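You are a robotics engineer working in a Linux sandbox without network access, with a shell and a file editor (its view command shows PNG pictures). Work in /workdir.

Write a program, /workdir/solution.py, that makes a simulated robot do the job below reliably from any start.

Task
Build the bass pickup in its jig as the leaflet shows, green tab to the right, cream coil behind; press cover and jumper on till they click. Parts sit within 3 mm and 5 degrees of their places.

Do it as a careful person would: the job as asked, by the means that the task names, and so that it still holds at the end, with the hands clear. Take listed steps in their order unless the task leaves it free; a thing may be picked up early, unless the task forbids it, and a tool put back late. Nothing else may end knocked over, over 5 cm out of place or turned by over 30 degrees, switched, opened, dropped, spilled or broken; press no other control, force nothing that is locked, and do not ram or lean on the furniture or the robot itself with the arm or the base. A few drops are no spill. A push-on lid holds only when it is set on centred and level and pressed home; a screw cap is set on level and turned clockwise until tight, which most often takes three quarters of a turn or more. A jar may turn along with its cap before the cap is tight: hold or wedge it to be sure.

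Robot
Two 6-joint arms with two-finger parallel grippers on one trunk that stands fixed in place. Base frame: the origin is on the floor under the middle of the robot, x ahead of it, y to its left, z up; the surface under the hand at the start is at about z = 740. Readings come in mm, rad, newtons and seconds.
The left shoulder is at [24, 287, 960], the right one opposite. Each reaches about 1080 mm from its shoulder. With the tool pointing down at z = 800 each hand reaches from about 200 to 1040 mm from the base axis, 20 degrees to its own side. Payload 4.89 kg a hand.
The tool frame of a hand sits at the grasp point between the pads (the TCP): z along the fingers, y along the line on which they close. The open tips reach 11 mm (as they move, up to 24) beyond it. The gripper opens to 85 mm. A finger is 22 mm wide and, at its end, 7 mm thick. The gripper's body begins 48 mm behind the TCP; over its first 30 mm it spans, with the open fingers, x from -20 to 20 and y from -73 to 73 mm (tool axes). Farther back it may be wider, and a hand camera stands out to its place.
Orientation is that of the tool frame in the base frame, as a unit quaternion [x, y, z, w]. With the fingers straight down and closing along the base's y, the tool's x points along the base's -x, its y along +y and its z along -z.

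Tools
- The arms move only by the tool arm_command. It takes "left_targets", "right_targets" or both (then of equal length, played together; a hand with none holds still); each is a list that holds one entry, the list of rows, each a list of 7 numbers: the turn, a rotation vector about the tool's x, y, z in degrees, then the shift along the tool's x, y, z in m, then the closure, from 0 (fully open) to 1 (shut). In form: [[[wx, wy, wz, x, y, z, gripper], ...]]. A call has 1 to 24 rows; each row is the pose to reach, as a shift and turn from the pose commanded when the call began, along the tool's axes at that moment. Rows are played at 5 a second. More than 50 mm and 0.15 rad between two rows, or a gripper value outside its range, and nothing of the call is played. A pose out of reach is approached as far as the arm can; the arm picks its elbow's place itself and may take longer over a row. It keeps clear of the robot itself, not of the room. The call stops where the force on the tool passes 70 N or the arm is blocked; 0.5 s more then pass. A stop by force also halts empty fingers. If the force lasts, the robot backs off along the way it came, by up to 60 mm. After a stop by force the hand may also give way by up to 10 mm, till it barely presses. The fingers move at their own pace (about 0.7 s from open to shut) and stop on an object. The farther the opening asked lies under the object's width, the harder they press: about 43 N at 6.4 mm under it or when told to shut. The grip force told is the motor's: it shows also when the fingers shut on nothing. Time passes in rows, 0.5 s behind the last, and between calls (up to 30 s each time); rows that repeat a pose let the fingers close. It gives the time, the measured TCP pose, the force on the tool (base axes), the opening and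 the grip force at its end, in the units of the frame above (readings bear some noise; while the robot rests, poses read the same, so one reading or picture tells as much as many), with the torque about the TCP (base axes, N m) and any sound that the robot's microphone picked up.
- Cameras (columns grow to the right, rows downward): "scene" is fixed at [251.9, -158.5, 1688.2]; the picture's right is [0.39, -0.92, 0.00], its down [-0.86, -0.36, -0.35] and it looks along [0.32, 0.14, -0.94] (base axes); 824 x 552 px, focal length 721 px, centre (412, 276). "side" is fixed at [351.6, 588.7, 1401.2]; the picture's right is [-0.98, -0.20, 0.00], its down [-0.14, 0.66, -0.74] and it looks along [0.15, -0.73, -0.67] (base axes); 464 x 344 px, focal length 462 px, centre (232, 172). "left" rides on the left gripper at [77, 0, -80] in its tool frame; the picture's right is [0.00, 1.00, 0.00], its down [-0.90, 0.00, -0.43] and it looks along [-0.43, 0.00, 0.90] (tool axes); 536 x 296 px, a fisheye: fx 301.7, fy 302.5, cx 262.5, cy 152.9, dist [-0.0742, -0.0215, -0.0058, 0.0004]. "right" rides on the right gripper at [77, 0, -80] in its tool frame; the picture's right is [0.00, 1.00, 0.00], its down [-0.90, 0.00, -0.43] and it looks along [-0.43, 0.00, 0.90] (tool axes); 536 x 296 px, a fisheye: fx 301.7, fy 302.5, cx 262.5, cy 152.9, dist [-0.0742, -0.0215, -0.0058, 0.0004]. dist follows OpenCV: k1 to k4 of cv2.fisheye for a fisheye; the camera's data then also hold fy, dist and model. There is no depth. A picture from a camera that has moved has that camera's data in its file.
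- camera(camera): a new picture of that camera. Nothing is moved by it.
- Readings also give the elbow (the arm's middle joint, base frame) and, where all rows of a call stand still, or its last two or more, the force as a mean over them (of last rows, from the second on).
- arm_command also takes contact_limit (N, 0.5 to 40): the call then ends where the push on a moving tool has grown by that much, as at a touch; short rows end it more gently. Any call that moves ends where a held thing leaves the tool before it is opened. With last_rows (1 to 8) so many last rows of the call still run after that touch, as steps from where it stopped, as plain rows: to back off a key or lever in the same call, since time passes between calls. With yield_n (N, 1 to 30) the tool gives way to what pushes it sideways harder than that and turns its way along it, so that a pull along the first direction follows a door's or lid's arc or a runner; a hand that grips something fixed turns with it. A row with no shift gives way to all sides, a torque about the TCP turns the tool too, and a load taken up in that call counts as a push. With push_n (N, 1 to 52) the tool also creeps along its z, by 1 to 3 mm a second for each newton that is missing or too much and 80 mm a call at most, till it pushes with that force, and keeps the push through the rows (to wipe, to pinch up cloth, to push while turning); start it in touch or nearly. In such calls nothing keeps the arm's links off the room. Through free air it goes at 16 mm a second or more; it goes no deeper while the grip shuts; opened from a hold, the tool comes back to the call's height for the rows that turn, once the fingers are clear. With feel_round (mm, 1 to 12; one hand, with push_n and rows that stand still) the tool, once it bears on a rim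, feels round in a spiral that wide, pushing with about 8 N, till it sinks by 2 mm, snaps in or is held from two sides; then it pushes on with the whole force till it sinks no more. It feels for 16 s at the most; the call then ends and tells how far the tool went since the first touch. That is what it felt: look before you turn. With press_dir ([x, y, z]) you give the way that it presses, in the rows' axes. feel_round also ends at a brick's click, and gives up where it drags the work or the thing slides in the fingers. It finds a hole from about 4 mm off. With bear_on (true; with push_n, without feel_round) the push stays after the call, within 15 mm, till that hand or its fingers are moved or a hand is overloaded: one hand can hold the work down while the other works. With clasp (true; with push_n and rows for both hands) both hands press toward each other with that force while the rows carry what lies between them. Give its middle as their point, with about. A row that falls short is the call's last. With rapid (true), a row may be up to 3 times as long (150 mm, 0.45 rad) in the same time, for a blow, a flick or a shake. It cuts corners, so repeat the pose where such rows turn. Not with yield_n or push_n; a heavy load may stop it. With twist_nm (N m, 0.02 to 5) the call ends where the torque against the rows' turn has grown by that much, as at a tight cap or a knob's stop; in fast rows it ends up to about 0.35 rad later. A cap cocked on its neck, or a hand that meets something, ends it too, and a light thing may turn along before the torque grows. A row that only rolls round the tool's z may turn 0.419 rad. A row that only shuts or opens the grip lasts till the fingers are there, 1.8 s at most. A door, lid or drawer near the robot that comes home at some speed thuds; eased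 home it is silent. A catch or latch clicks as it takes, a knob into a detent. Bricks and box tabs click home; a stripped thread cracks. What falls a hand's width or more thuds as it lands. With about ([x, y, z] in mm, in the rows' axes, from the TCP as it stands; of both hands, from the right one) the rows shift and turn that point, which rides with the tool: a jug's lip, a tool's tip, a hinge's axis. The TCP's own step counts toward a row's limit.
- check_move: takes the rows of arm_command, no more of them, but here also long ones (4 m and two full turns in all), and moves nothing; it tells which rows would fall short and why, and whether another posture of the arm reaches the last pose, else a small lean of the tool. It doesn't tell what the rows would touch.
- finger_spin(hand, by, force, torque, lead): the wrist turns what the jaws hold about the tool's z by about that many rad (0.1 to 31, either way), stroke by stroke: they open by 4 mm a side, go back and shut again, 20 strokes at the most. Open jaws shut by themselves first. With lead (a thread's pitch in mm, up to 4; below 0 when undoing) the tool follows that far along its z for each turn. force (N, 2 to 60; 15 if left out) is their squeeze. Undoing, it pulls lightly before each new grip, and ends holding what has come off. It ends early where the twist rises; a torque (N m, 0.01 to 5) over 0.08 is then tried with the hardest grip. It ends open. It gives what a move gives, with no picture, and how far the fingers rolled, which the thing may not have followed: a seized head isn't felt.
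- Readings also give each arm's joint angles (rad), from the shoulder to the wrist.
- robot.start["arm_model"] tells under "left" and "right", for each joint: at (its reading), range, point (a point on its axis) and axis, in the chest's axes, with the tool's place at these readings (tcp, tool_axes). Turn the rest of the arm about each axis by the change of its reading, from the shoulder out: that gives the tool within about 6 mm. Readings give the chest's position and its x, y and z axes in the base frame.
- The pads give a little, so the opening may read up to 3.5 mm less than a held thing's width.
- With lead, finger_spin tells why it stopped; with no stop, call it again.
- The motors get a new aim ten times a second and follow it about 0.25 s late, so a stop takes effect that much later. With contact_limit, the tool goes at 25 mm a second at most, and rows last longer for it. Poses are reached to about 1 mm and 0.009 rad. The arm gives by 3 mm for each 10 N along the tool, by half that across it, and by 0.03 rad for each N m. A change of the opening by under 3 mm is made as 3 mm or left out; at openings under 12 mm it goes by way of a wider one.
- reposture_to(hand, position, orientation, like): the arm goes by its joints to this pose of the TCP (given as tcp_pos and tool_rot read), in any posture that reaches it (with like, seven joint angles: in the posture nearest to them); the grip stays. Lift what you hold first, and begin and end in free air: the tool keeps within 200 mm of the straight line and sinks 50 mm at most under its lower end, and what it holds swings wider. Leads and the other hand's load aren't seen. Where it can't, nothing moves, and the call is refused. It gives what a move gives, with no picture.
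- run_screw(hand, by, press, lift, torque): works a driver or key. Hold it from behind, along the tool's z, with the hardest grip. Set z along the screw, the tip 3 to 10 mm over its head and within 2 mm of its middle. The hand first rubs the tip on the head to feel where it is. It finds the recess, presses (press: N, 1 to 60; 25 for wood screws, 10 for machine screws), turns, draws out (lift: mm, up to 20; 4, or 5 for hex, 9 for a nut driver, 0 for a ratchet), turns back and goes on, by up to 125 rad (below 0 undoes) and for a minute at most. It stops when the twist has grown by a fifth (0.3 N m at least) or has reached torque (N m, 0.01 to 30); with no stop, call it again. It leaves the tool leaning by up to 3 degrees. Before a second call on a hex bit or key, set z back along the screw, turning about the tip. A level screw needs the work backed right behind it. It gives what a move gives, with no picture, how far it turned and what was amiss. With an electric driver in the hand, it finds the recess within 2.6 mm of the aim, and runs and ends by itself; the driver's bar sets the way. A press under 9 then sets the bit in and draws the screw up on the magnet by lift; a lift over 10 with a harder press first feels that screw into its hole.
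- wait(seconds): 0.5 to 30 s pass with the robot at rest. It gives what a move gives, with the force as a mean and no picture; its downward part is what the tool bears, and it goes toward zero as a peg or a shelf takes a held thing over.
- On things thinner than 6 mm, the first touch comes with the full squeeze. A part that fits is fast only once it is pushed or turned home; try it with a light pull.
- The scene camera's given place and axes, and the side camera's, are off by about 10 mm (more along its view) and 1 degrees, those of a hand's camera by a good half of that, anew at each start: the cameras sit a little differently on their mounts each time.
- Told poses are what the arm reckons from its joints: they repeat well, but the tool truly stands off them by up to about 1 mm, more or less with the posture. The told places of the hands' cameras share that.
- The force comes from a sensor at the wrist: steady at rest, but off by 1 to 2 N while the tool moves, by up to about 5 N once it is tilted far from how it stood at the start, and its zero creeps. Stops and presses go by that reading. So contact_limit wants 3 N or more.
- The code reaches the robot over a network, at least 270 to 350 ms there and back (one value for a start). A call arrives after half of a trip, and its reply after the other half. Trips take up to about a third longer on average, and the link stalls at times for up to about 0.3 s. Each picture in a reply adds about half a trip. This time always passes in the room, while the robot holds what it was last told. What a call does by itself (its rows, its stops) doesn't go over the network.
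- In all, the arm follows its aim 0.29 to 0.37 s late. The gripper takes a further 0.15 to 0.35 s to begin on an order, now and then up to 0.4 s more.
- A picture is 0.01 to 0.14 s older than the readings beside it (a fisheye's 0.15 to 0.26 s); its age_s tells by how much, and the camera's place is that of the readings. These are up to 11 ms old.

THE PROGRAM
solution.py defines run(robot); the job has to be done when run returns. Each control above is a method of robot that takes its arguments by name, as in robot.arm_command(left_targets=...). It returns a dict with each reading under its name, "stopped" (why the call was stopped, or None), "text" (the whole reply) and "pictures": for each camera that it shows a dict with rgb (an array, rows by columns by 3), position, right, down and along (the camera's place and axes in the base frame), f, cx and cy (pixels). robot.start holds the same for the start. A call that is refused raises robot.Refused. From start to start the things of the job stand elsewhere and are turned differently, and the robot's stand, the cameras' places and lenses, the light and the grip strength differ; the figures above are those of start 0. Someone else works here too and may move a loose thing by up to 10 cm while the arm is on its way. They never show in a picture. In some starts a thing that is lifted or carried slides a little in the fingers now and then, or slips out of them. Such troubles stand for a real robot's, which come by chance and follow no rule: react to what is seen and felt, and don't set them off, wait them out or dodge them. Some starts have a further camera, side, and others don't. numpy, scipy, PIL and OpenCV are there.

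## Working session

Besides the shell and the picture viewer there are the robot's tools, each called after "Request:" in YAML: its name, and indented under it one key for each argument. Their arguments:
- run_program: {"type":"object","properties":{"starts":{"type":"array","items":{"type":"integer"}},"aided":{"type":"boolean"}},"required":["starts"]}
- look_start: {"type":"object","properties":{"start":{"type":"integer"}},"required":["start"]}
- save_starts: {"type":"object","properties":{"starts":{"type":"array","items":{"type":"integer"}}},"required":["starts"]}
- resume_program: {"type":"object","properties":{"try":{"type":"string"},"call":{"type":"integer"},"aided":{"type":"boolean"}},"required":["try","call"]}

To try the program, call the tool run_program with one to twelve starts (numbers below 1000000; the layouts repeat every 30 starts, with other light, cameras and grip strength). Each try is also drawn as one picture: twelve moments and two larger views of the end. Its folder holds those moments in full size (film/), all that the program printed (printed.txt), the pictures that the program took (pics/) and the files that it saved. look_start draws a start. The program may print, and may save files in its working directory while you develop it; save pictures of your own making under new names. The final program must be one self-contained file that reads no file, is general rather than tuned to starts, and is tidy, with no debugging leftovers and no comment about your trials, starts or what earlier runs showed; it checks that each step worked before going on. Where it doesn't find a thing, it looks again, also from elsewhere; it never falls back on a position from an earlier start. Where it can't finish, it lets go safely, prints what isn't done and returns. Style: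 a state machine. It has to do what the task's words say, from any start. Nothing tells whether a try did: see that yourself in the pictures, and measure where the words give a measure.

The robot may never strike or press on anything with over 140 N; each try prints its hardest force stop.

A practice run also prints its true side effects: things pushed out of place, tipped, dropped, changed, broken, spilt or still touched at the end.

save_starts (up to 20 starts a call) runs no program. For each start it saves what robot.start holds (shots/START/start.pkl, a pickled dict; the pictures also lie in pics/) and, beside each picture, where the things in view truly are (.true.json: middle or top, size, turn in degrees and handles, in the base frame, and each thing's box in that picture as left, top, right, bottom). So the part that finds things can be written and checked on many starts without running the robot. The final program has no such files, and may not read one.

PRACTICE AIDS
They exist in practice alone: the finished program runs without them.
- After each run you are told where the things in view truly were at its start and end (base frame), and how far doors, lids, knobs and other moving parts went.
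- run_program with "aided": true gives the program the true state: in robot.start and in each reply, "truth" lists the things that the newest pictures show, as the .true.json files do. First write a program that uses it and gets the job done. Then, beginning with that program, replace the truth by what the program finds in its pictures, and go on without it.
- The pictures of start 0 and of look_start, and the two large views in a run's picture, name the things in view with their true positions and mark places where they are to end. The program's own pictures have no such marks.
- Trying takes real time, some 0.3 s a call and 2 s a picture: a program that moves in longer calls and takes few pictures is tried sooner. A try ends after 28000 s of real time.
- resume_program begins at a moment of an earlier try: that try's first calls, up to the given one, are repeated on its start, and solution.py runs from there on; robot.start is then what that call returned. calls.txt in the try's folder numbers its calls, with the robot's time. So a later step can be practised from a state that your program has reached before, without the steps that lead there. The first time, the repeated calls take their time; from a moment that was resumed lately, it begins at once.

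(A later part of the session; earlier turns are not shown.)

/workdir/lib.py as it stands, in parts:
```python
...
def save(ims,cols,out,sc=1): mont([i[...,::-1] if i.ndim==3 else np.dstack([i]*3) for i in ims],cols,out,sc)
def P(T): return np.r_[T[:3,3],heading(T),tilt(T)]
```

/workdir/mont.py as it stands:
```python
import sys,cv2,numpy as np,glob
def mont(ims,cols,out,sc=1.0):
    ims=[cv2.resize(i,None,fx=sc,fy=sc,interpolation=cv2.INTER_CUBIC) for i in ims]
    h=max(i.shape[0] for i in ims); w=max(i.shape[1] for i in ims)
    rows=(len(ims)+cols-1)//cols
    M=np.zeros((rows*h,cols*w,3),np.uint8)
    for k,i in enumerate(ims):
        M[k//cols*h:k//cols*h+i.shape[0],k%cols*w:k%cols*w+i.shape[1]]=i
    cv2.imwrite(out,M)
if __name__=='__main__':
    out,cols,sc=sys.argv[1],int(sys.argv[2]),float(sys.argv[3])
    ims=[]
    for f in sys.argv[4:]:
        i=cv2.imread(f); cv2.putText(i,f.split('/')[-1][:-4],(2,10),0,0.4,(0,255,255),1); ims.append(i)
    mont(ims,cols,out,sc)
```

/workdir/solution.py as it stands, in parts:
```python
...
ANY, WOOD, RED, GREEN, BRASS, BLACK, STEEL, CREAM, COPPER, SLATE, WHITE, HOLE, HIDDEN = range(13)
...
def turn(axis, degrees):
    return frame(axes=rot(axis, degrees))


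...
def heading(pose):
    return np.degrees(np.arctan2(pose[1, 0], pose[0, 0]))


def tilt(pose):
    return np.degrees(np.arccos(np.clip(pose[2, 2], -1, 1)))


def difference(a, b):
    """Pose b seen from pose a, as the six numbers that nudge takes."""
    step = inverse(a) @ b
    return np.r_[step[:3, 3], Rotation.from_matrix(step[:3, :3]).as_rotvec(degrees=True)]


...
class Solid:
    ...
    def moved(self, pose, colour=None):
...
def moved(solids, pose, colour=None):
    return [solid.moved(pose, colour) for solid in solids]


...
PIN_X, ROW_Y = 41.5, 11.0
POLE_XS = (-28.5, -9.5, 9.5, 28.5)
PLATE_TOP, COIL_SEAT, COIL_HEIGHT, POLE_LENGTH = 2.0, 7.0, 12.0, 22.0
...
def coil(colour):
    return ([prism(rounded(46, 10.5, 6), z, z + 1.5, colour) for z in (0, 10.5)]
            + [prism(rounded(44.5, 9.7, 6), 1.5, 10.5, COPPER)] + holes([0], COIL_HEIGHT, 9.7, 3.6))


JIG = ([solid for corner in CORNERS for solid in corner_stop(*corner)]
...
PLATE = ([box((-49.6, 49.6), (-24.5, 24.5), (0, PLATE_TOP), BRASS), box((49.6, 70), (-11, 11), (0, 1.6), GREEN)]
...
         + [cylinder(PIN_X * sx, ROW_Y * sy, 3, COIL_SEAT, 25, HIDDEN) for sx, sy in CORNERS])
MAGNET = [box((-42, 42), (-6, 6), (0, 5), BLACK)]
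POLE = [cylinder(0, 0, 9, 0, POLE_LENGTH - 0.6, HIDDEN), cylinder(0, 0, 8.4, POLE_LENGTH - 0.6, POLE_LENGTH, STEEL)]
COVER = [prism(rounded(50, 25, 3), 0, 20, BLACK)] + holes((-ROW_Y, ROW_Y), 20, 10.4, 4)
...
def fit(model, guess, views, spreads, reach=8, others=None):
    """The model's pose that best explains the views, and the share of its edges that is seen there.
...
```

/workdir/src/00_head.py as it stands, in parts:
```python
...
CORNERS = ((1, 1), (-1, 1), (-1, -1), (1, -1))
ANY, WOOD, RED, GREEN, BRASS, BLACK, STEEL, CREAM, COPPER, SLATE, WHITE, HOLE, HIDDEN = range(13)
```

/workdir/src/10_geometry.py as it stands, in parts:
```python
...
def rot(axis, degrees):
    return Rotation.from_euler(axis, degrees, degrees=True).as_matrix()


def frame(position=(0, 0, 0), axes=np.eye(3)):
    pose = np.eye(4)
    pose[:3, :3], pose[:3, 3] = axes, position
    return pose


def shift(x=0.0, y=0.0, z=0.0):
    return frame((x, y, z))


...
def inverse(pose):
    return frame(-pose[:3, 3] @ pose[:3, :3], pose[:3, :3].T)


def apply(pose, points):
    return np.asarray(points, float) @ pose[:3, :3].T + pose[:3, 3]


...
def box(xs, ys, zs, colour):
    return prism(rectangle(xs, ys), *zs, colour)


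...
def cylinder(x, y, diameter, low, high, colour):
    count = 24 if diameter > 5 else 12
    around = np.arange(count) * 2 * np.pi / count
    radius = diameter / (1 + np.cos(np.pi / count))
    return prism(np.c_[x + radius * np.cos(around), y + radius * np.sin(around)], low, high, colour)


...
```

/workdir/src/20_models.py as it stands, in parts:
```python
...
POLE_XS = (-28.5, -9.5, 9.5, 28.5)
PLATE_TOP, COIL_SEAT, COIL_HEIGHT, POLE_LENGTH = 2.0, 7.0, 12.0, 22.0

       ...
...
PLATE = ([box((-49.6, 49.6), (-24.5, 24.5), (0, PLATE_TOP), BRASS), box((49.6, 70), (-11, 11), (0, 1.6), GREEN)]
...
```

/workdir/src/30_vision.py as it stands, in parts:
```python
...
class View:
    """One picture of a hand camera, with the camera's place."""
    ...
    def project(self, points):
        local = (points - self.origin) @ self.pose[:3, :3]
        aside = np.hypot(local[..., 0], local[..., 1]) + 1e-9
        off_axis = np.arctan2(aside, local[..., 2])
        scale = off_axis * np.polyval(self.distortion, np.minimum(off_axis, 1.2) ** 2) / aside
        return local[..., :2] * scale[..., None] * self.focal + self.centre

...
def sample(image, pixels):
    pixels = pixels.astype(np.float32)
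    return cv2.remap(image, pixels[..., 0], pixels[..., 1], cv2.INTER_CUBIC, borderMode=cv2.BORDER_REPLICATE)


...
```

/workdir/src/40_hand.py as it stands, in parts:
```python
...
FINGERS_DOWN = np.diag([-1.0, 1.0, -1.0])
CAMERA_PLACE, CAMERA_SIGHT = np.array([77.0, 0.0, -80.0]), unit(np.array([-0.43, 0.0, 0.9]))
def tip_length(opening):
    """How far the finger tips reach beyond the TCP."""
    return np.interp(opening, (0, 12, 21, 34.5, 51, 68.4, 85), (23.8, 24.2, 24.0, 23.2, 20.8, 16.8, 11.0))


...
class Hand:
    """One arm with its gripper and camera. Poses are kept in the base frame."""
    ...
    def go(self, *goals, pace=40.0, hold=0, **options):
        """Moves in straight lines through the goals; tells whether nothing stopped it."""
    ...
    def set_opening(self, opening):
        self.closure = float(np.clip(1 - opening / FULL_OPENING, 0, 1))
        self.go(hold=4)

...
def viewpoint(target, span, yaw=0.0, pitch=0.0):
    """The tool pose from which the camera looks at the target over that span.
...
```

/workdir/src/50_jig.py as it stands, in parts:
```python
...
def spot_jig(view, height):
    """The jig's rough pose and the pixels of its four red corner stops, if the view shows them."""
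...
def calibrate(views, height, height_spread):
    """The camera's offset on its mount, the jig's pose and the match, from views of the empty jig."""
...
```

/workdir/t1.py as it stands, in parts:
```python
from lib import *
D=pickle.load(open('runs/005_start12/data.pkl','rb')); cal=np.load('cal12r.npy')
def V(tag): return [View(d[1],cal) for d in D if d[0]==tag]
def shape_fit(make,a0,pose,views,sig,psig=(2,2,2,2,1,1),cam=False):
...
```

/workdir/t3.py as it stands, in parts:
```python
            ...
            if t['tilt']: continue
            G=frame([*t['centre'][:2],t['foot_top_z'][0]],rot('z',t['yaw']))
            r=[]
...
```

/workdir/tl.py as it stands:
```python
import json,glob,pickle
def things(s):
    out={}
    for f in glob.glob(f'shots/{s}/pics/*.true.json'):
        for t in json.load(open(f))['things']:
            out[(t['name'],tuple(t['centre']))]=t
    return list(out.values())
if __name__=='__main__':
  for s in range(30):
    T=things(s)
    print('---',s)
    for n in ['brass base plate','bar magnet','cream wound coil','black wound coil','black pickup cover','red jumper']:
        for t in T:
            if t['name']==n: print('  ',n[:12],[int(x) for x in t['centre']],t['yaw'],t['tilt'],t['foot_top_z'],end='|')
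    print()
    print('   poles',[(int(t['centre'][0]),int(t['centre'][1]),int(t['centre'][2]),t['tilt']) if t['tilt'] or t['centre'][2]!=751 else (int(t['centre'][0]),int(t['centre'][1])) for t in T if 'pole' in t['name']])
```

```bash
cd /workdir; cat > dat.py <<'E'
from lib import *
import os
def load(s,run='007'):
    f=f'runs/{run}_start{s}/'
    D=pickle.load(open(f+'data.pkl','rb'))
    if not os.path.exists(f+'cal2.pkl'):
        c={}
        for side in ('left','right'):
            V=[View(o['pic']) for o in D['out'] if o['side']==side and o['tag']=='jig']
            V=[V[k] for k in (0,2,3,5,6)]
            c[side]=calibrate(V,D['cal'][side][2],0.02)
        pickle.dump(c,open(f+'cal2.pkl','wb'))
    D['cal2']=pickle.load(open(f+'cal2.pkl','rb'))
    return D
def view(D,o):
    v=View(o['pic'],D['cal2'][o['side']][0]); v.tool=o['aim']; v.opening=o['opening']; return v
def pairs(D,name):
    C=[o for o in D['out'] if o['tag']==name]
    for a,b in zip(C[::2],C[1::2]):
        c=apply(a['aim'],CAMERA_PLACE+190*CAMERA_SIGHT)
        t=min([t for t in D['things'] if t['name']==name],key=lambda t:np.linalg.norm(t['centre']-c))
        yield t,[view(D,a),view(D,b)]
E
cat > t4.py <<'E'
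from dat import *
from t1 import shape_fit
D=pickle.load(open('runs/005_start12/data.pkl','rb'))
V=[View(d[1]) for d in D if d[0]=='jig']
cal,J,q=calibrate([V[k] for k in (1,3,4,7,8,9)],754.2,0.02); print(cal,P(J),q); np.save('cal12r3.npy',cal)
Pl=[View(d[1],cal) for d in D if d[0]=='plate']
def mk2(a):
    return ([box((-a[0], a[0]), (-a[1], a[1]), (0, a[2]), BRASS), box((a[0], a[3]), (-a[4], a[4]), (0, a[5]), GREEN)]
         + [box((a[6] * sx, a[7] * sx), (a[8] * sy, a[9] * sy), (a[2], a[10]), BLACK) for sx, sy in CORNERS]
         + [box((a[11] * sx, a[7] * sx), (-7, 7), (a[2], a[12]), BLACK) for sx in (-1, 1)]
         + [cylinder(PIN_X * sx, ROW_Y * sy, 3, COIL_SEAT, 25, HIDDEN) for sx, sy in CORNERS])
a0=[49.6,24.5,3,70,11,2.5,36,47.5,6.5,22.3,8,42.5,8]
p,a=shape_fit(mk2,a0,frame([557,197,751],rot('z',-90)),Pl,[1]*13,(2,2,.01,1,1,1))
ims=[]
for k,(o,ex) in [(2,([0,-24.5,0],[1,0,0])),(5,([49.6,0,0],[0,1,0])),(8,([-49.6,0,0],[0,1,0])),(5,([41.5,0,0],[0,1,0])),(5,([60,0,0],[0,1,0])),(2,([0,-11,0],[1,0,0]))]:
    u=np.arange(-25,25,.125)+(48 if ex[0] else 0); w=np.arange(28,-4,-.125)
    X=np.array(o)+u[None,:,None]*np.array(ex)+w[:,None,None]*np.array([0,0,1])
    im=np.clip(sample(Pl[k].rgb,Pl[k].project(apply(p,X))),0,255).astype(np.uint8)
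    for z in range(0,28,2): im[int((28-z)*8),::40]=(0,255,255); cv2.putText(im,str(z),(0,int((28-z)*8)+4),0,.35,(0,255,255))
    ims.append(im)
save(ims,3,'v/a.png')
for s in (11,24):
    D=load(s)
    for t,V in pairs(D,'brass base plate'):
        G=frame([*t['centre'][:2],t['foot_top_z'][0]],rot('z',t['yaw']))@shift(-10)
        shape_fit(mk2,a0,G,V,[1]*13,(2,2,.01,.3,.3,1))
E
python3 t4.py
```

```text
[ 0.37 -0.97 17.48  0.31  0.02  0.51] [585.14   9.39 754.2  -90.21   0.01] 0.7943448648951077
[557.34 197.29 751.   -90.24   0.15] [49.6  24.42  3.75 70.04 10.9   3.16 36.1  47.62  6.45 22.37  8.38 42.65  8.41] 0.7216722022203755 
[ 552.48 -130.98  740.    120.62    0.28] [50.25 24.43  2.74 70.24 10.83  2.94 36.39 47.59  6.66 22.29  7.72 42.92  7.63] 0.787488523051645 
[610.3  199.93 751.   -92.62   0.04] [49.39 23.98  5.12 69.33 10.36  5.06 36.03 47.15  6.58 22.17  9.83 42.5   9.97] 0.7868603341536557 
```

View /workdir/v/a.png

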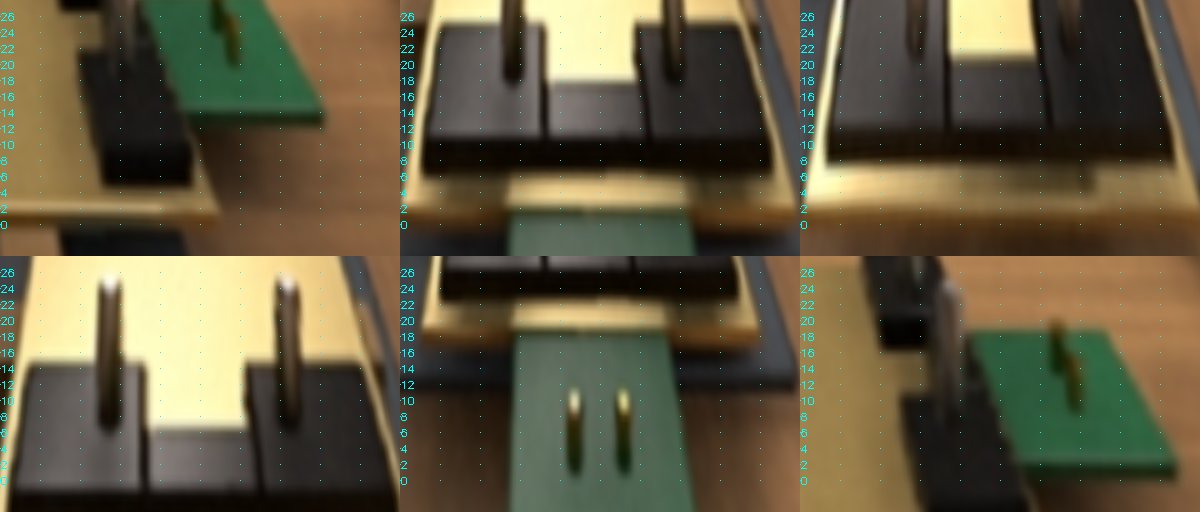

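```bash
cd /workdir; python3 - <<'E'
import re
s=open('src/20_models.py').read()
s=s.replace('2.0, 7.0, 12.0, 22.0','3.0, 8.0, 12.0, 22.0').replace('(-11, 11), (0, 1.6), GREEN','(-11, 11), (1.2, 2.8), GREEN')
open('src/20_models.py','w').write(s)
E
python3 - <<'E'
from dat import *
from tl import things
acc={}
for s in (0,1,2,8,11,24):
    D=load(s); J=frame(np.round((D['cal2']['left'][1][:3,3]-[585,10,0])/50)*[50,50,0]+[585,10,740],rot('z',-90))
    for t in D['things']+things(s):
        if any(k in t['name'] for k in ('pole','coil','base plate','magnet','cover','jumper')): continue
        acc.setdefault((t['name'],tuple(t['size'])),set()).add((*apply(inverse(J),t['centre']).round().astype(int).tolist(),t['yaw'],t['tilt']))
for k,v in acc.items(): print(k,sorted(v))
J={}
U=[]
for s in range(30):
    d=pickle.load(open(f'shots/{s}/start.pkl','rb'))
    f=None
    for h in ('left','right'):
        f=f or spot_jig(View(d['pictures'][h]),754)
    if not f: print(s,'nojig'); continue
    j=np.round((f[0][:2,3]-[585,10])/50)*50+[585,10]; J[s]=j.tolist()
    for t in things(s):
        if any(k in t['name'] for k in ('pole','coil','base plate','magnet','cover','jumper')): U.append((t['name'],j[1]-t['centre'][1],t['centre'][0]-j[0]))
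print(J)
for n in set(u[0] for u in U):
    a=np.array([u[1:] for u in U if u[0]==n]); print(n,a.min(0),a.max(0))
E
```

```text
('tuner plate', (65.0, 78.0, 12.0)) [(348, -74, 6, -94.0, 0), (352, 38, 6, -85.0, 0)]
('white polish bottle', (33.0, 33.0, 96.0)) [(-363, -136, 48, -90.0, 0)]
('brass bush', (18.0, 17.0, 14.0)) [(480, -174, 17, -90.0, 0), (530, -174, 17, -90.0, 0), (580, -174, 17, -90.0, 0)]
('pickup leaflet', (420.0, 193.0, 265.0)) [(-25, 197, 133, -90.0, 0), (0, 210, 133, -89.0, 0), (0, 211, 133, -90.0, 0), (17, 203, 133, -90.0, 0)]
('brass slide', (25.0, 24.0, 58.0)) [(-357, -198, 29, -90.0, 0)]
('blue wax stick', (17.0, 17.0, 62.0)) [(-357, -78, 31, -90.0, 0)]
('black paste jar', (22.0, 22.0, 42.0)) [(-363, -24, 21, -90.0, 0)]
('walnut care case', (198.0, 304.0, 49.0)) [(-514, -188, 24, -90.0, 0)]
('red pick tin', (44.0, 44.0, 26.0)) [(-363, -266, 13, -90.0, 0)]
{0: [635.0, -40.0], 1: [635.0, 10.0], 2: [585.0, 60.0], 3: [635.0, -40.0], 4: [635.0, 60.0], 5: [685.0, 60.0], 6: [585.0, 10.0], 7: [585.0, -40.0], 8: [585.0, 60.0], 9: [585.0, -40.0], 10: [685.0, 10.0], 11: [635.0, -40.0], 12: [585.0, 10.0], 13: [635.0, 60.0], 14: [585.0, 10.0], 15: [585.0, 10.0], 16: [585.0, 10.0], 17: [585.0, 10.0], 18: [635.0, 110.0], 19: [585.0, 60.0], 20: [585.0, 60.0], 21: [585.0, 10.0], 22: [635.0, -40.0], 23: [635.0, -40.0], 24: [635.0, 10.0], 25: [635.0, -40.0], 26: [585.0, 10.0], 27: [585.0, 10.0], 28: [635.0, -40.0], 29: [585.0, 110.0]}
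brass base plate [-273. -204.] [93. 49.]
black pickup cover [-276. -182.] [ 82. 170.]
steel pole piece [-269. -233.] [284. 158.]
black wound coil [ 149. -113.] [225.  11.]
red jumper [-127. -201.] [269. 141.]
cream wound coil [112. -51.] [233.  80.]
bar magnet [-190. -104.] [-182.  -46.]
```

```bash
cd /workdir; cat >> src/40_hand.py <<'E'
def fingers(opening):
    """The fingers in the tool frame."""
    tip, inner = tip_length(opening), opening / 2
    return [box((-half, half), (s * (inner + near), s * (inner + far)), (tip - top, tip - foot), HIDDEN)
            for s in (-1, 1)
            for half, near, far, foot, top in ((11, 0, 7.3, 0, 38), (8, 7, 16, 10, 42), (19, 0, 31, 42, 70))]


E
cat > phys.py <<'E'
import pickle
np.set_printoptions(suppress=True,precision=2,linewidth=170)
def P(T): return np.r_[T[:3,3],heading(T),tilt(T)]
def grip_pose(width,tip_height,flip=0,offset=0,lean=0):
    axes=rot('z',180*flip)@rot('y',lean)@FINGERS_DOWN
    return frame(np.array([offset,0,tip_height+11*abs(np.sin(np.radians(lean)))])-axes[:,2]*tip_length(width),axes)
def run(robot):
    H={s:Hand(robot,s) for s in ('left','right')}
    things={}
    def note(r):
        for t in r.get('truth',[]) or []: things[(t['name'],tuple(t['centre']))]=t
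    note(robot.start)
    out=[]
    def shot(h,tag,**kw):
        r=robot.camera(camera=h.side); p=r['pictures'][h.side]
        if tag in('find','jig'): note(r)
        out.append(dict(tag=tag,side=h.side,pic=p,aim=h.aim.copy(),pose=h.pose.copy(),opening=h.opening,mount=h.mount,**kw))
        v=View(p,h.mount); v.tool=v.told@inverse(h.told_camera); v.opening=h.opening
        return v
    own=lambda v: moved(fingers(v.opening),v.tool)
    park={'left':frame([380,500,1020],FINGERS_DOWN),'right':frame([380,-500,1020],FINGERS_DOWN)}
    for s in H: H[s].go(park[s])
    def stow(h): h.go(shift(0,0,80)@h.aim,frame([*h.aim[:2,3],960],FINGERS_DOWN),park[h.side])
    for s,h in H.items():
        sg=1 if s=='left' else -1
        h.go(viewpoint(np.array([620,30,752.]),330)); v=shot(h,'find')
        J=spot_jig(v,754)[0]; c=J[:3,3]
        V=[]
        for yaw,off,d in [(90*sg,20,190),(90*sg,-10,270),(0,-30,200),(0,30,190),(-90*sg,20,190),(-90*sg,-10,270)]:
            h.go(viewpoint(c+rot('z',yaw)@[off,0,0],d,yaw),hold=1); V.append(shot(h,'jig'))
        h.mount,J,m=calibrate(V,754,1)
        h.closure=0.8; T=frame(J[:3,3]+[0,0,29],rot('z',-90*sg)@FINGERS_DOWN); h.go(T,hold=2); h.go(shift(0,0,-12)@T,pace=1,contact_limit=4); tz=h.pose[2,3]-tip_length(h.opening)
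        h.mount,h.jig,m=calibrate(V,tz,0.02); print(s,h.mount,P(h.jig),m)
        h.closure=0; stow(h)
    def truth(name): return [t for t in things.values() if t['name']==name]
    def guess(t): return frame([*t['centre'][:2],t['foot_top_z'][0]],rot('z',t['yaw']))
    built=[]
    def assembly(h): return [s for m,p in built for s in moved(m,h.jig@p)]+moved(JIG,h.jig)
    cur=[None]
    def do(name,model,G,width,tip,seat,release_h,hover_h,open_extra=5,support=None,free=(3,3,.5,.05,.05,3),sym=True):
        h=H['left' if G[1,3]>H['left'].jig[1,3]+30 else 'right']
        if cur[0] not in (None,h): stow(cur[0])
        cur[0]=h
        if sym and abs((heading(G)+90+180)%360-180)>90: G=G@turn('z',180)
        g=grip_pose(width,tip,flip=0 if h.side=='left' else 1)
        h.closure=1-(width+14)/85
        T=G@g
        h.go(shift(0,0,880-h.aim[2,3])@h.aim, shift(0,0,880-T[2,3])@T, shift(0,0,70)@T@shift(-55),hold=1); v1=shot(h,name+' over')
        h.go(shift(0,0,35)@T,hold=1); v2=shot(h,name+' hover')
        G,q=fit(model,G,[v1,v2],free,10,own); print(name,'found',P(G),q)
        T=G@g; h.go(shift(0,0,12)@T); ok=h.go(T,pace=4,contact_limit=6)
        h.set_opening(0); print('  grip',ok,h.opening,h.force,h.reply[h.side+'_grip_force'],difference(T,h.pose))
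        h.go(shift(0,0,45)@T,hold=1); v=shot(h,name+' lifted')
        hold=inverse(g); sp=(3,.5,3,2,4,.7) if name!='pole' else (2,.5,.1,.05,.05,.01)
        p,q=fit(model,v.tool@hold,[v],sp,6,own); print('  inhand',difference(v.tool@hold,p),q); 
        T=h.jig@seat@inverse(hold)
        h.go(shift(0,0,850-h.aim[2,3])@h.aim,shift(0,0,850-T[2,3])@T,shift(0,0,hover_h)@T,hold=2); v=shot(h,name+' above')
        p,q=fit(model,v.tool@hold,[v],sp,6,own); print('  inhand',difference(v.tool@hold,p),q); hold=inverse(v.tool)@p
        sm,spose=(JIG,np.eye(4)) if support is None else built[support]
        rest=[s for k,(m,pp) in enumerate(built) if k!=support for s in moved(m,h.jig@pp)]
        S,q=fit(sm,h.jig@spose,[v],(1,1,.1,.02,.02,.5),4,lambda v:own(v)+moved(model,p,HIDDEN)+rest); print('  support',difference(h.jig@spose,S),q)
        target=S@inverse(spose)@seat if support is None else S@seat_rel(name,seat,support)
        T=target@inverse(hold)@inverse(v.tool)@h.aim if 0 else target@inverse(hold)@(inverse(v.tool)@h.aim)
        h.go(shift(0,0,hover_h-3)@T); ok=h.go(shift(0,0,release_h)@T,pace=2,contact_limit=5)
        print('  down',ok,'left',h.aim[2,3]-T[2,3],h.force); shot(h,name+' down')
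        h.set_opening(width+open_extra); h.go(shift(0,0,55)@T,hold=1); v=shot(h,name+' after')
        p,q=fit(model,target,[v],(2,2,2,1,2,2) if name!='pole' else (.5,.5,3,.05,.05,.01),6,lambda v:own(v)+assembly(h)); print('  placed',difference(target,p),q,h.reply['text'].split('chest')[0].count('click'))
        p=frame([*p[:2,3],target[2,3]],rot('z',heading(p))) if q>0.4 else target
        built.append((model,inverse(h.jig)@p))
        return h,T
    def seat_rel(name,seat,support):
        return shift(seat[0,3],0,PLATE_TOP-COIL_SEAT) if name=='pole' else seat
    try:
        do('plate',PLATE,guess(truth('brass base plate')[0])@shift(-10),49,0.3,np.eye(4),-1,15,10,sym=False)
        do('magnet',MAGNET,guess(truth('bar magnet')[0]),12,0.8,shift(0,0,3),-0.5,28,support=0)
        do('black',coil(BLACK),guess(truth('black wound coil')[0]),21,5,shift(0,-11,8),-0.5,24,support=0)
        do('cream',coil(CREAM),guess(truth('cream wound coil')[0]),21,8,shift(0,11,8),4.7,24,support=0)
        seats=[(x,k) for k in (2,3) for x in POLE_XS]
        for t,(x,k) in zip([t for t in truth('steel pole piece') if t['tilt']==0],seats):
            G=guess(t); G[:3,:3]=rot('z',-90)
            do('pole',POLE,G,9,14,shift(x,-11 if k==2 else 11,3),3.7,24,support=k,free=(3,3,.5,.02,.02,.01))
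        h,T=do('cover',COVER,guess(truth('black pickup cover')[0]),50,6,shift(0,0,3),0,28,support=0)
        h.set_opening(0); T=h.jig@shift(0,0,23)@grip_pose(0,0,flip=0 if h.side=='left' else 1)
        h.go(shift(0,0,8)@T); h.go(shift(0,0,-3)@T,pace=1,contact_limit=4); print('touch',h.pose[2,3]-T[2,3])
        for f in (10,20,30,40,50):
            h.go(hold=8,push_n=f); print(f,h.pose[2,3]-T[2,3],h.force,h.reply['stopped'],[l for l in h.reply['text'].split('\n') if not l.startswith(('left_','right_','chest','clock'))])
        h.go(shift(0,0,8)@T); h.go(shift(0,0,-3)@T,pace=1,contact_limit=4); print('touch',h.pose[2,3]-T[2,3])
        h.go(shift(0,0,60)@T); h.set_opening(85); shot(h,'end'); stow(h)
    finally:
        pickle.dump(dict(out=out,built=[p for m,p in built],jig={s:H[s].jig for s in H}),open('data.pkl','wb'))
E
cat src/*.py phys.py > solution.py
```

```text
(no output)
```

Request:
run_program:
  starts: [16]
  aided: true

```text
start 16: the program ran to its end; ended at 479 s after 286 calls; force stops 0; side effects: none; picture: runs/008_start16/film.png
truly, at the start (base frame, mm): brass base plate middle [557.0, 188.0, 763.0], turned -90.0 degrees; bar magnet middle [491.0, 196.0, 753.0], turned -90.0 degrees; cream wound coil middle [641.0, -132.0, 746.0], turned 114.0 degrees; black wound coil middle [576.0, -184.0, 746.0], turned -99.0 degrees; steel pole piece middle [378.0, 26.0, 751.0], turned -70.0 degrees; steel pole piece middle [505.0, -136.0, 751.0], turned -5.0 degrees; steel pole piece middle [649.0, 84.0, 751.0], turned -142.0 degrees; steel pole piece middle [540.0, -81.0, 751.0], turned -171.0 degrees; steel pole piece middle [450.0, -205.0, 751.0], turned -6.0 degrees; steel pole piece middle [392.0, 201.0, 751.0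], turned -163.0 degrees; steel pole piece middle [494.0, 124.0, 751.0], turned -5.0 degrees; steel pole piece middle [509.0, -262.0, 751.0], turned -52.0 degrees; black pickup cover middle [644.0, 181.0, 750.0], turned 88.0 degrees; red jumper middle [626.0, -245.0, 746.0], turned 21.0 degrees; pickup leaflet middle [796.0, 10.0, 873.0], turned -90.0 degrees; white polish bottle middle [449.0, 373.0, 788.0], turned -90.0 degrees
truly, at the end (base frame, mm): brass base plate middle [575.0, 188.0, 763.0], turned -91.0 degrees; bar magnet middle [582.0, 11.0, 756.0], turned -88.0 degrees; cream wound coil middle [594.0, 11.0, 765.0], turned 92.0 degrees; black wound coil middle [570.0, 8.0, 765.0], turned -88.0 degrees; steel pole piece middle [509.0, 114.0, 745.0], turned 103.0 degrees; steel pole piece middle [509.0, 42.0, 745.0], turned 92.0 degrees; steel pole piece middle [498.0, -35.0, 745.0], turned -159.0 degrees; steel pole piece middle [518.0, -40.0, 745.0], turned 73.0 degrees; steel pole piece middle [674.0, 41.0, 745.0], turned -90.0 degrees; steel pole piece middle [670.0, 27.0, 745.0], turned 95.0 degrees; steel pole piece middle [667.0, -14.0, 745.0], turned -91.0 degrees; steel pole piece middle [689.0, 17.0, 745.0], turned -49.0 degrees; black pickup cover middle [582.0, 9.0, 768.0], turned 91.0 degrees; red jumper middle [626.0, -245.0, 746.0], turned 21.0 degrees; brass bush middle [411.0, -520.0, 757.0], turned -90.0 degrees; brass bush middle [411.0, -470.0, 757.0], turned -90.0 degrees
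  -0.91  0.    0.   -0.    0.07] 0.10401021390684279
  down False left 14.676800252309931 [-0.4  0.   1.3]
  placed [0. 0. 0. 0. 0. 0.] 0.0 0
pole found [392.81 200.1  740.01 -90.     0.  ] 0.9710779779748807
  grip True 9.8 [ 0.1 -0.3  0.1] 30.9 [-0.8   0.39 -1.09  0.08  0.08 -0.08]
  inhand [-1.55  0.03 -0.   -0.   -0.    0.  ] 0.9760855992078706
  inhand [-1.79  0.04 -0.   -0.   -0.    0.  ] 0.8389516455805934
  support [ 0.54 -0.51  0.    0.    0.   -0.01] 0.08129313999247932
  down False left 14.853947391539009 [0.6 0.1 0.4]
  placed [0. 0. 0. 0. 0. 0.] 0.0 0
pole found [494.51 123.33 740.01 -90.     0.  ] 0.9960788013373998
  grip True 9.4 [-0.6  0.2  0.2] 30.1 [-0.33 -0.21 -0.09  0.16  0.16 -0.16]
  inhand [-0.39  0.01 -0.   -0.   -0.   -0.  ] 0.9877070825778713
  inhand [-0.42 -0.06 -0.    0.   -0.    0.  ] 0.9185165649387266
  support [-0.57  0.01  0.    0.   -0.   -0.17] 0.0720242214762082
  down False left 13.486149810193638 [0.4 0.1 0.6]
  placed [0. 0. 0. 0. 0. 0.] 0.0 0
pole found [ 509.71 -261.28  740.01  -90.      0.  ] 0.9749547342546427
  grip True 9.8 [ 0.2 -0.2  1. ] 30.7 [ 1.62 -1.69 -0.19  0.08  0.08 -0.32]
  inhand [-2.59 -0.15  0.    0.   -0.   -0.  ] 0.9449277814050866
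  inhand [-2.49 -0.26  0.    0.   -0.   -0.  ] 0.930467371483555
  support [ 1.23 -0.   -0.02 -0.   -0.   -0.3 ] 0.15281716368164106
  down False left 13.360513792105735 [ 0.3 -0.2  1.6]
  placed [0. 0. 0. 0. 0. 0.] 0.0 0
cover found [644.84 180.6  740.47 -92.33   0.04] 0.7961083011393355
  grip True 49.9 [-0.3  0.   0.2] 30.5 [ 0.53  1.15  0.02 -0.13  0.36 -0.06]
  inhand [ 0.68 -0.29  0.34 -0.16 -1.03 -0.45] 0.605156747335238
  inhand [ 0.87 -0.13  0.11  0.3  -0.86 -0.36] 0.7931788638088774
  support [-0.13 -0.25  0.    0.    0.    0.04] 0.009133285238298636
  down False left 8.673798047147898 [-0.2  0.1  0.4]
  placed [ 0.35  1.08  9.28  0.79 -0.5   0.02] 0.6356504189918374 0
touch 9.184335695869436
10 9.084335695869413 [-2.1  1.5  9.3] None ["left joints allow a turn about the tool's z of: [1.92, -4.014]"]
20 8.984335695869504 [-2.6  2.5 19.3] None ["left joints allow a turn about the tool's z of: [1.92, -4.014]"]
30 8.884335695869481 [-2.8  3.1 30.1] None ["left joints allow a turn about the tool's z of: [1.92, -4.014]"]
40 8.384335695869481 [-2.5  2.9 39.5] None ["left joints allow a turn about the tool's z of: [1.92, -4.014]"]
50 0.484335695869504 [-3.1  3.4 48.8] None ["left joints allow a turn about the tool's z of: [1.92, -4.014]"]
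touch 0.6843356958694358
```

```bash
cd /workdir; head -38 runs/008_start16/printed.txt; ls src
```

```text
left [ 1.56  3.59  1.56 -0.6  -0.27 -0.27] [585.75   9.64 754.92 -90.22   0.02] 0.8120980370872594
right [ 4.49  1.97 -1.98 -0.22  0.18 -0.39] [585.63  10.48 754.22 -90.07   0.02] 0.7950833437931639
plate found [557.82 197.45 751.83 -90.21   0.01] 0.6303566296648103
  grip True 0.0 [-2.5 -0.2 11.6] 20.6 [-1.35 -0.81 -4.98 -0.32  0.01  0.44]
  inhand [ 0.25 -0.06  0.75  0.06 -0.34 -0.1 ] 0.03146896947332261
  inhand [-0.08 -0.01  0.02 -0.01 -0.28 -0.04] 0.006628347298870217
  support [-0.36 -0.16 -0.09  0.   -0.    0.09] 0.8152631808244789
  down False left 1.291890422858387 [-0.7 -0.3  0.7]
  placed [-0.3  -0.74  0.03  0.1   0.31 -0.19] 0.07222140031876305 0
magnet found [491.67 195.42 751.36 -89.75   0.  ] 0.4540532976026988
  grip True 11.7 [0. 0. 0.] 30.5 [ 0.18  0.03 -0.44  0.49  0.17 -0.24]
  inhand [ 1.11 -0.04 -2.68  0.21 -2.8   0.09] 0.6903576831210164
  inhand [ 1.1  -0.08 -2.77  0.25 -2.9  -0.06] 0.8345850681163168
  support [-0.28 -0.16 -0.    0.    0.    0.02] 0.0034997362949815295
  down True left -0.5 [-0.5  0.2 -0.2]
  placed [ 0.07  1.43 -2.84 -0.04 -0.77 -1.41] 0.9709775336138011 0
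black found [ 576.47 -182.96  740.4   -98.55    0.01] 0.860877000974838
  grip True 21.1 [-0.2  0.3  1.1] 31.0 [-0.24 -1.21  0.6   0.16  0.    0.05]
  inhand [-0.39 -0.44  0.34  0.39  0.6  -0.22] 0.6386870870149283
  inhand [-0.16 -0.43  0.86  0.6   0.41 -0.19] 0.7224559740931762
  support [0.12 0.22 0.   0.   0.   0.05] 0.0035569033348471064
  down True left -0.5 [-0.4 -0.5  0.2]
  placed [ 2.36  1.32  1.71 -0.06  1.68 -1.83] 0.13688859700232936 0
cream found [ 641.54 -131.92  741.35  -66.43    0.03] 0.9007519450850496
  grip True 21.1 [0.5 0.1 0. ] 30.3 [ 0.16 -0.87  0.35 -0.1   0.03 -0.1 ]
  inhand [-0.52 -0.58  0.46 -0.13 -0.2   0.26] 0.7773560055722678
  inhand [-0.28 -0.72  0.71 -0.58 -0.49  0.21] 0.8483432971415517
  support [-0.99 -0.27  0.   -0.   -0.   -0.11] 0.01876827213968739
  down True left 4.7000000000000455 [ 0.   0.  -0.1]
  placed [ 2.71  2.93  3.44 -0.2  -5.87 -0.95] 0.33967741580264893 0
pole found [377.98  26.52 740.01 -90.     0.  ] 0.9978713022950223
  grip True 9.8 [0.4 0.  0.5] 31.0 [ 0.52 -0.52  0.31  0.08 -0.08 -0.16]
  inhand [-1.69 -0.31  0.    0.   -0.   -0.  ] 0.9847724952365533
  inhand [-1.68 -0.3   0.    0.   -0.   -0.  ] 0.9766156649716436
  support [-0.28  1.56  0.   -0.    0.   -0.88] 0.2614522148934838
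  down False left 13.088806420259289 [-0.2  0.7  1.9]
  placed [0. 0. 0. 0. 0. 0.] 0.0 0
pole found [ 505.48 -135.81  740.    -90.      0.  ] 0.9977320812347649
00_head.py
10_geometry.py
20_models.py
30_vision.py
40_hand.py
50_jig.py
```

```bash
cd /workdir && ls && cat src/00_head.py src/10_geometry.py src/20_models.py
```

```text
base.py
cal0.py
cal12r.npy
cal12r2.npy
cal12r3.npy
dat.py
datarun.py
geo.py
lib.py
mont.py
phys.py
pics
runs
shots
solution.py
src
start0
t1.py
t2.py
t3.py
t4.py
tl.py
v
import copy
import itertools

import cv2
import numpy as np
from scipy.optimize import least_squares
from scipy.spatial import ConvexHull
from scipy.spatial.transform import Rotation

CORNERS = ((1, 1), (-1, 1), (-1, -1), (1, -1))
ANY, WOOD, RED, GREEN, BRASS, BLACK, STEEL, CREAM, COPPER, SLATE, WHITE, HOLE, HIDDEN = range(13)


# ---------------------------------------------------------------- geometry

def rot(axis, degrees):
    return Rotation.from_euler(axis, degrees, degrees=True).as_matrix()


def frame(position=(0, 0, 0), axes=np.eye(3)):
    pose = np.eye(4)
    pose[:3, :3], pose[:3, 3] = axes, position
    return pose


def shift(x=0.0, y=0.0, z=0.0):
    return frame((x, y, z))


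def turn(axis, degrees):
    return frame(axes=rot(axis, degrees))


def nudge(step):
    """The pose of six numbers: a shift in mm and a rotation vector in degrees."""
    return frame(step[:3], cv2.Rodrigues(np.radians(np.array(step[3:6], float)))[0])


def inverse(pose):
    return frame(-pose[:3, 3] @ pose[:3, :3], pose[:3, :3].T)


def apply(pose, points):
    return np.asarray(points, float) @ pose[:3, :3].T + pose[:3, 3]


def unit(vectors):
    return vectors / (np.linalg.norm(vectors, axis=-1, keepdims=True) + 1e-12)


def heading(pose):
    return np.degrees(np.arctan2(pose[1, 0], pose[0, 0]))


def tilt(pose):
    return np.degrees(np.arccos(np.clip(pose[2, 2], -1, 1)))


def difference(a, b):
    """Pose b seen from pose a, as the six numbers that nudge takes."""
    step = inverse(a) @ b
    return np.r_[step[:3, 3], Rotation.from_matrix(step[:3, :3]).as_rotvec(degrees=True)]


def distance(a, b):
    return np.linalg.norm(a[:3, 3] - b[:3, 3])


def angle(a, b):
    return np.linalg.norm(difference(a, b)[3:])


class Solid:
    """A convex solid of one colour between two rings of corners."""

    def __init__(self, lower, upper, colour):
        lower, upper = np.array(lower, float), np.array(upper, float)
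        self.rings, self.colour = (lower, upper), colour
        corners = np.vstack([lower, upper])
        self.planes = np.unique(np.round(ConvexHull(corners).equations, 4), axis=0)
        self.middle = corners.mean(0)
        self.radius = np.linalg.norm(corners - self.middle, axis=1).max()
        starts = np.vstack([lower, upper, lower])
        ends = np.vstack([np.roll(lower, 1, 0), np.roll(upper, 1, 0), upper])
        points, tangents = [], []
        for a, b in zip(starts, ends):
            length = np.linalg.norm(b - a)
            if length > 0.4:
                count = max(1, round(length / 1.2))
                points.append(a + np.outer((np.arange(count) + 0.5) / count, b - a))
                tangents.append(np.tile((b - a) / length, (count, 1)))
        self.points, self.tangents = np.vstack(points), np.vstack(tangents)

    def moved(self, pose, colour=None):
        other = copy.copy(self)
        normals = self.planes[:, :3] @ pose[:3, :3].T
        other.planes = np.c_[normals, self.planes[:, 3] - normals @ pose[:3, 3]]
        other.rings = tuple(apply(pose, ring) for ring in self.rings)
        other.middle, other.points = apply(pose, self.middle), apply(pose, self.points)
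        other.tangents = self.tangents @ pose[:3, :3].T
        other.colour = colour or self.colour
        return other

    def clearance(self, points):
        """How far points lie outside the solid, at least; below zero inside it."""
        return (points @ self.planes[:, :3].T + self.planes[:, 3]).max(-1)


def prism(outline, low, high, colour):
    outline = np.array(outline, float)
    return Solid(*(np.c_[outline, np.full(len(outline), z)] for z in (low, high)), colour)


def rectangle(xs, ys):
    return [(xs[0], ys[0]), (xs[1], ys[0]), (xs[1], ys[1]), (xs[0], ys[1])]


def box(xs, ys, zs, colour):
    return prism(rectangle(xs, ys), *zs, colour)


def rounded(half_x, half_y, radius):
    arcs = [(sx, sy, np.radians(90 * k + a)) for k, (sx, sy) in enumerate(CORNERS) for a in (0, 30, 60, 90)]
    return [(sx * (half_x - radius) + radius * np.cos(a), sy * (half_y - radius) + radius * np.sin(a))
            for sx, sy, a in arcs]


def cylinder(x, y, diameter, low, high, colour):
    count = 24 if diameter > 5 else 12
    around = np.arange(count) * 2 * np.pi / count
    radius = diameter / (1 + np.cos(np.pi / count))
    return prism(np.c_[x + radius * np.cos(around), y + radius * np.sin(around)], low, high, colour)


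def moved(solids, pose, colour=None):
    return [solid.moved(pose, colour) for solid in solids]


def cast(solids, origin, rays):
    """Range and colour of the first solid along each unit ray."""
    ranges, colours = np.full(len(rays), np.inf), np.zeros(len(rays), int)
    for solid in solids:
        to_middle = solid.middle - origin
        near = np.flatnonzero(to_middle @ to_middle - (rays @ to_middle) ** 2 < solid.radius ** 2)
        slope = rays[near] @ solid.planes[:, :3].T + 1e-12
        crossing = -(solid.planes[:, :3] @ origin + solid.planes[:, 3]) / slope
        enter = np.where(slope < 0, crossing, -np.inf).max(1)
        leave = np.where(slope > 0, crossing, np.inf).min(1)
        hit = (enter < leave) & (enter > 0) & (enter < ranges[near])
        ranges[near[hit]], colours[near[hit]] = enter[hit], solid.colour
    return ranges, colours


# ---------------------------------------------------------------- the kit
# Each part has its origin under its middle, x along its length and z up. The jig's origin lies on
# its board between the corner stops, with x toward the green tab (right) and y toward the back.

BOARD_HEIGHT = 14.0
PIN_X, ROW_Y = 41.5, 11.0
POLE_XS = (-28.5, -9.5, 9.5, 28.5)
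PLATE_TOP, COIL_SEAT, COIL_HEIGHT, POLE_LENGTH = 3.0, 8.0, 12.0, 22.0


def corner_stop(sx, sy):
    def leg(foot, top):
        return Solid(*([(sx * x, sy * y, z) for x, y in rectangle(*extent)]
                       for extent, z in ((foot, 0.8), (top, 5.5))), RED)
    return [leg(((34, 56), (25.3, 31)), ((34, 56), (26.7, 31))),
            leg(((50.3, 56), (13, 27)), ((51.7, 56), (13, 27)))]


def holes(rows, height, pole_size, pin_size):
    sizes = [(x, pole_size) for x in POLE_XS] + [(x, pin_size) for x in (-PIN_X, PIN_X)]
    return [cylinder(x, y, size, height - 0.1, height + 0.03, HOLE) for x, size in sizes for y in rows]


def coil(colour):
    return ([prism(rounded(46, 10.5, 6), z, z + 1.5, colour) for z in (0, 10.5)]
            + [prism(rounded(44.5, 9.7, 6), 1.5, 10.5, COPPER)] + holes([0], COIL_HEIGHT, 9.7, 3.6))


JIG = ([solid for corner in CORNERS for solid in corner_stop(*corner)]
       + [cylinder(72 * sx, 36 * sy, 6.2, 0.6, 1.1, STEEL) for sx, sy in CORNERS])
PLATE = ([box((-49.6, 49.6), (-24.5, 24.5), (0, PLATE_TOP), BRASS), box((49.6, 70), (-11, 11), (1.2, 2.8), GREEN)]
         + [box((36 * sx, 47.5 * sx), (6.5 * sy, 22.3 * sy), (PLATE_TOP, COIL_SEAT), BLACK) for sx, sy in CORNERS]
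         + [box((42.5 * sx, 47.5 * sx), (-7, 7), (PLATE_TOP, COIL_SEAT), BLACK) for sx in (-1, 1)]
         + [cylinder(PIN_X * sx, ROW_Y * sy, 3, COIL_SEAT, 25, HIDDEN) for sx, sy in CORNERS])
MAGNET = [box((-42, 42), (-6, 6), (0, 5), BLACK)]
POLE = [cylinder(0, 0, 9, 0, POLE_LENGTH - 0.6, HIDDEN), cylinder(0, 0, 8.4, POLE_LENGTH - 0.6, POLE_LENGTH, STEEL)]
COVER = [prism(rounded(50, 25, 3), 0, 20, BLACK)] + holes((-ROW_Y, ROW_Y), 20, 10.4, 4)
JUMPER = [box((-6, 6), (-7.5, 7.5), (0, 16), RED)]
```

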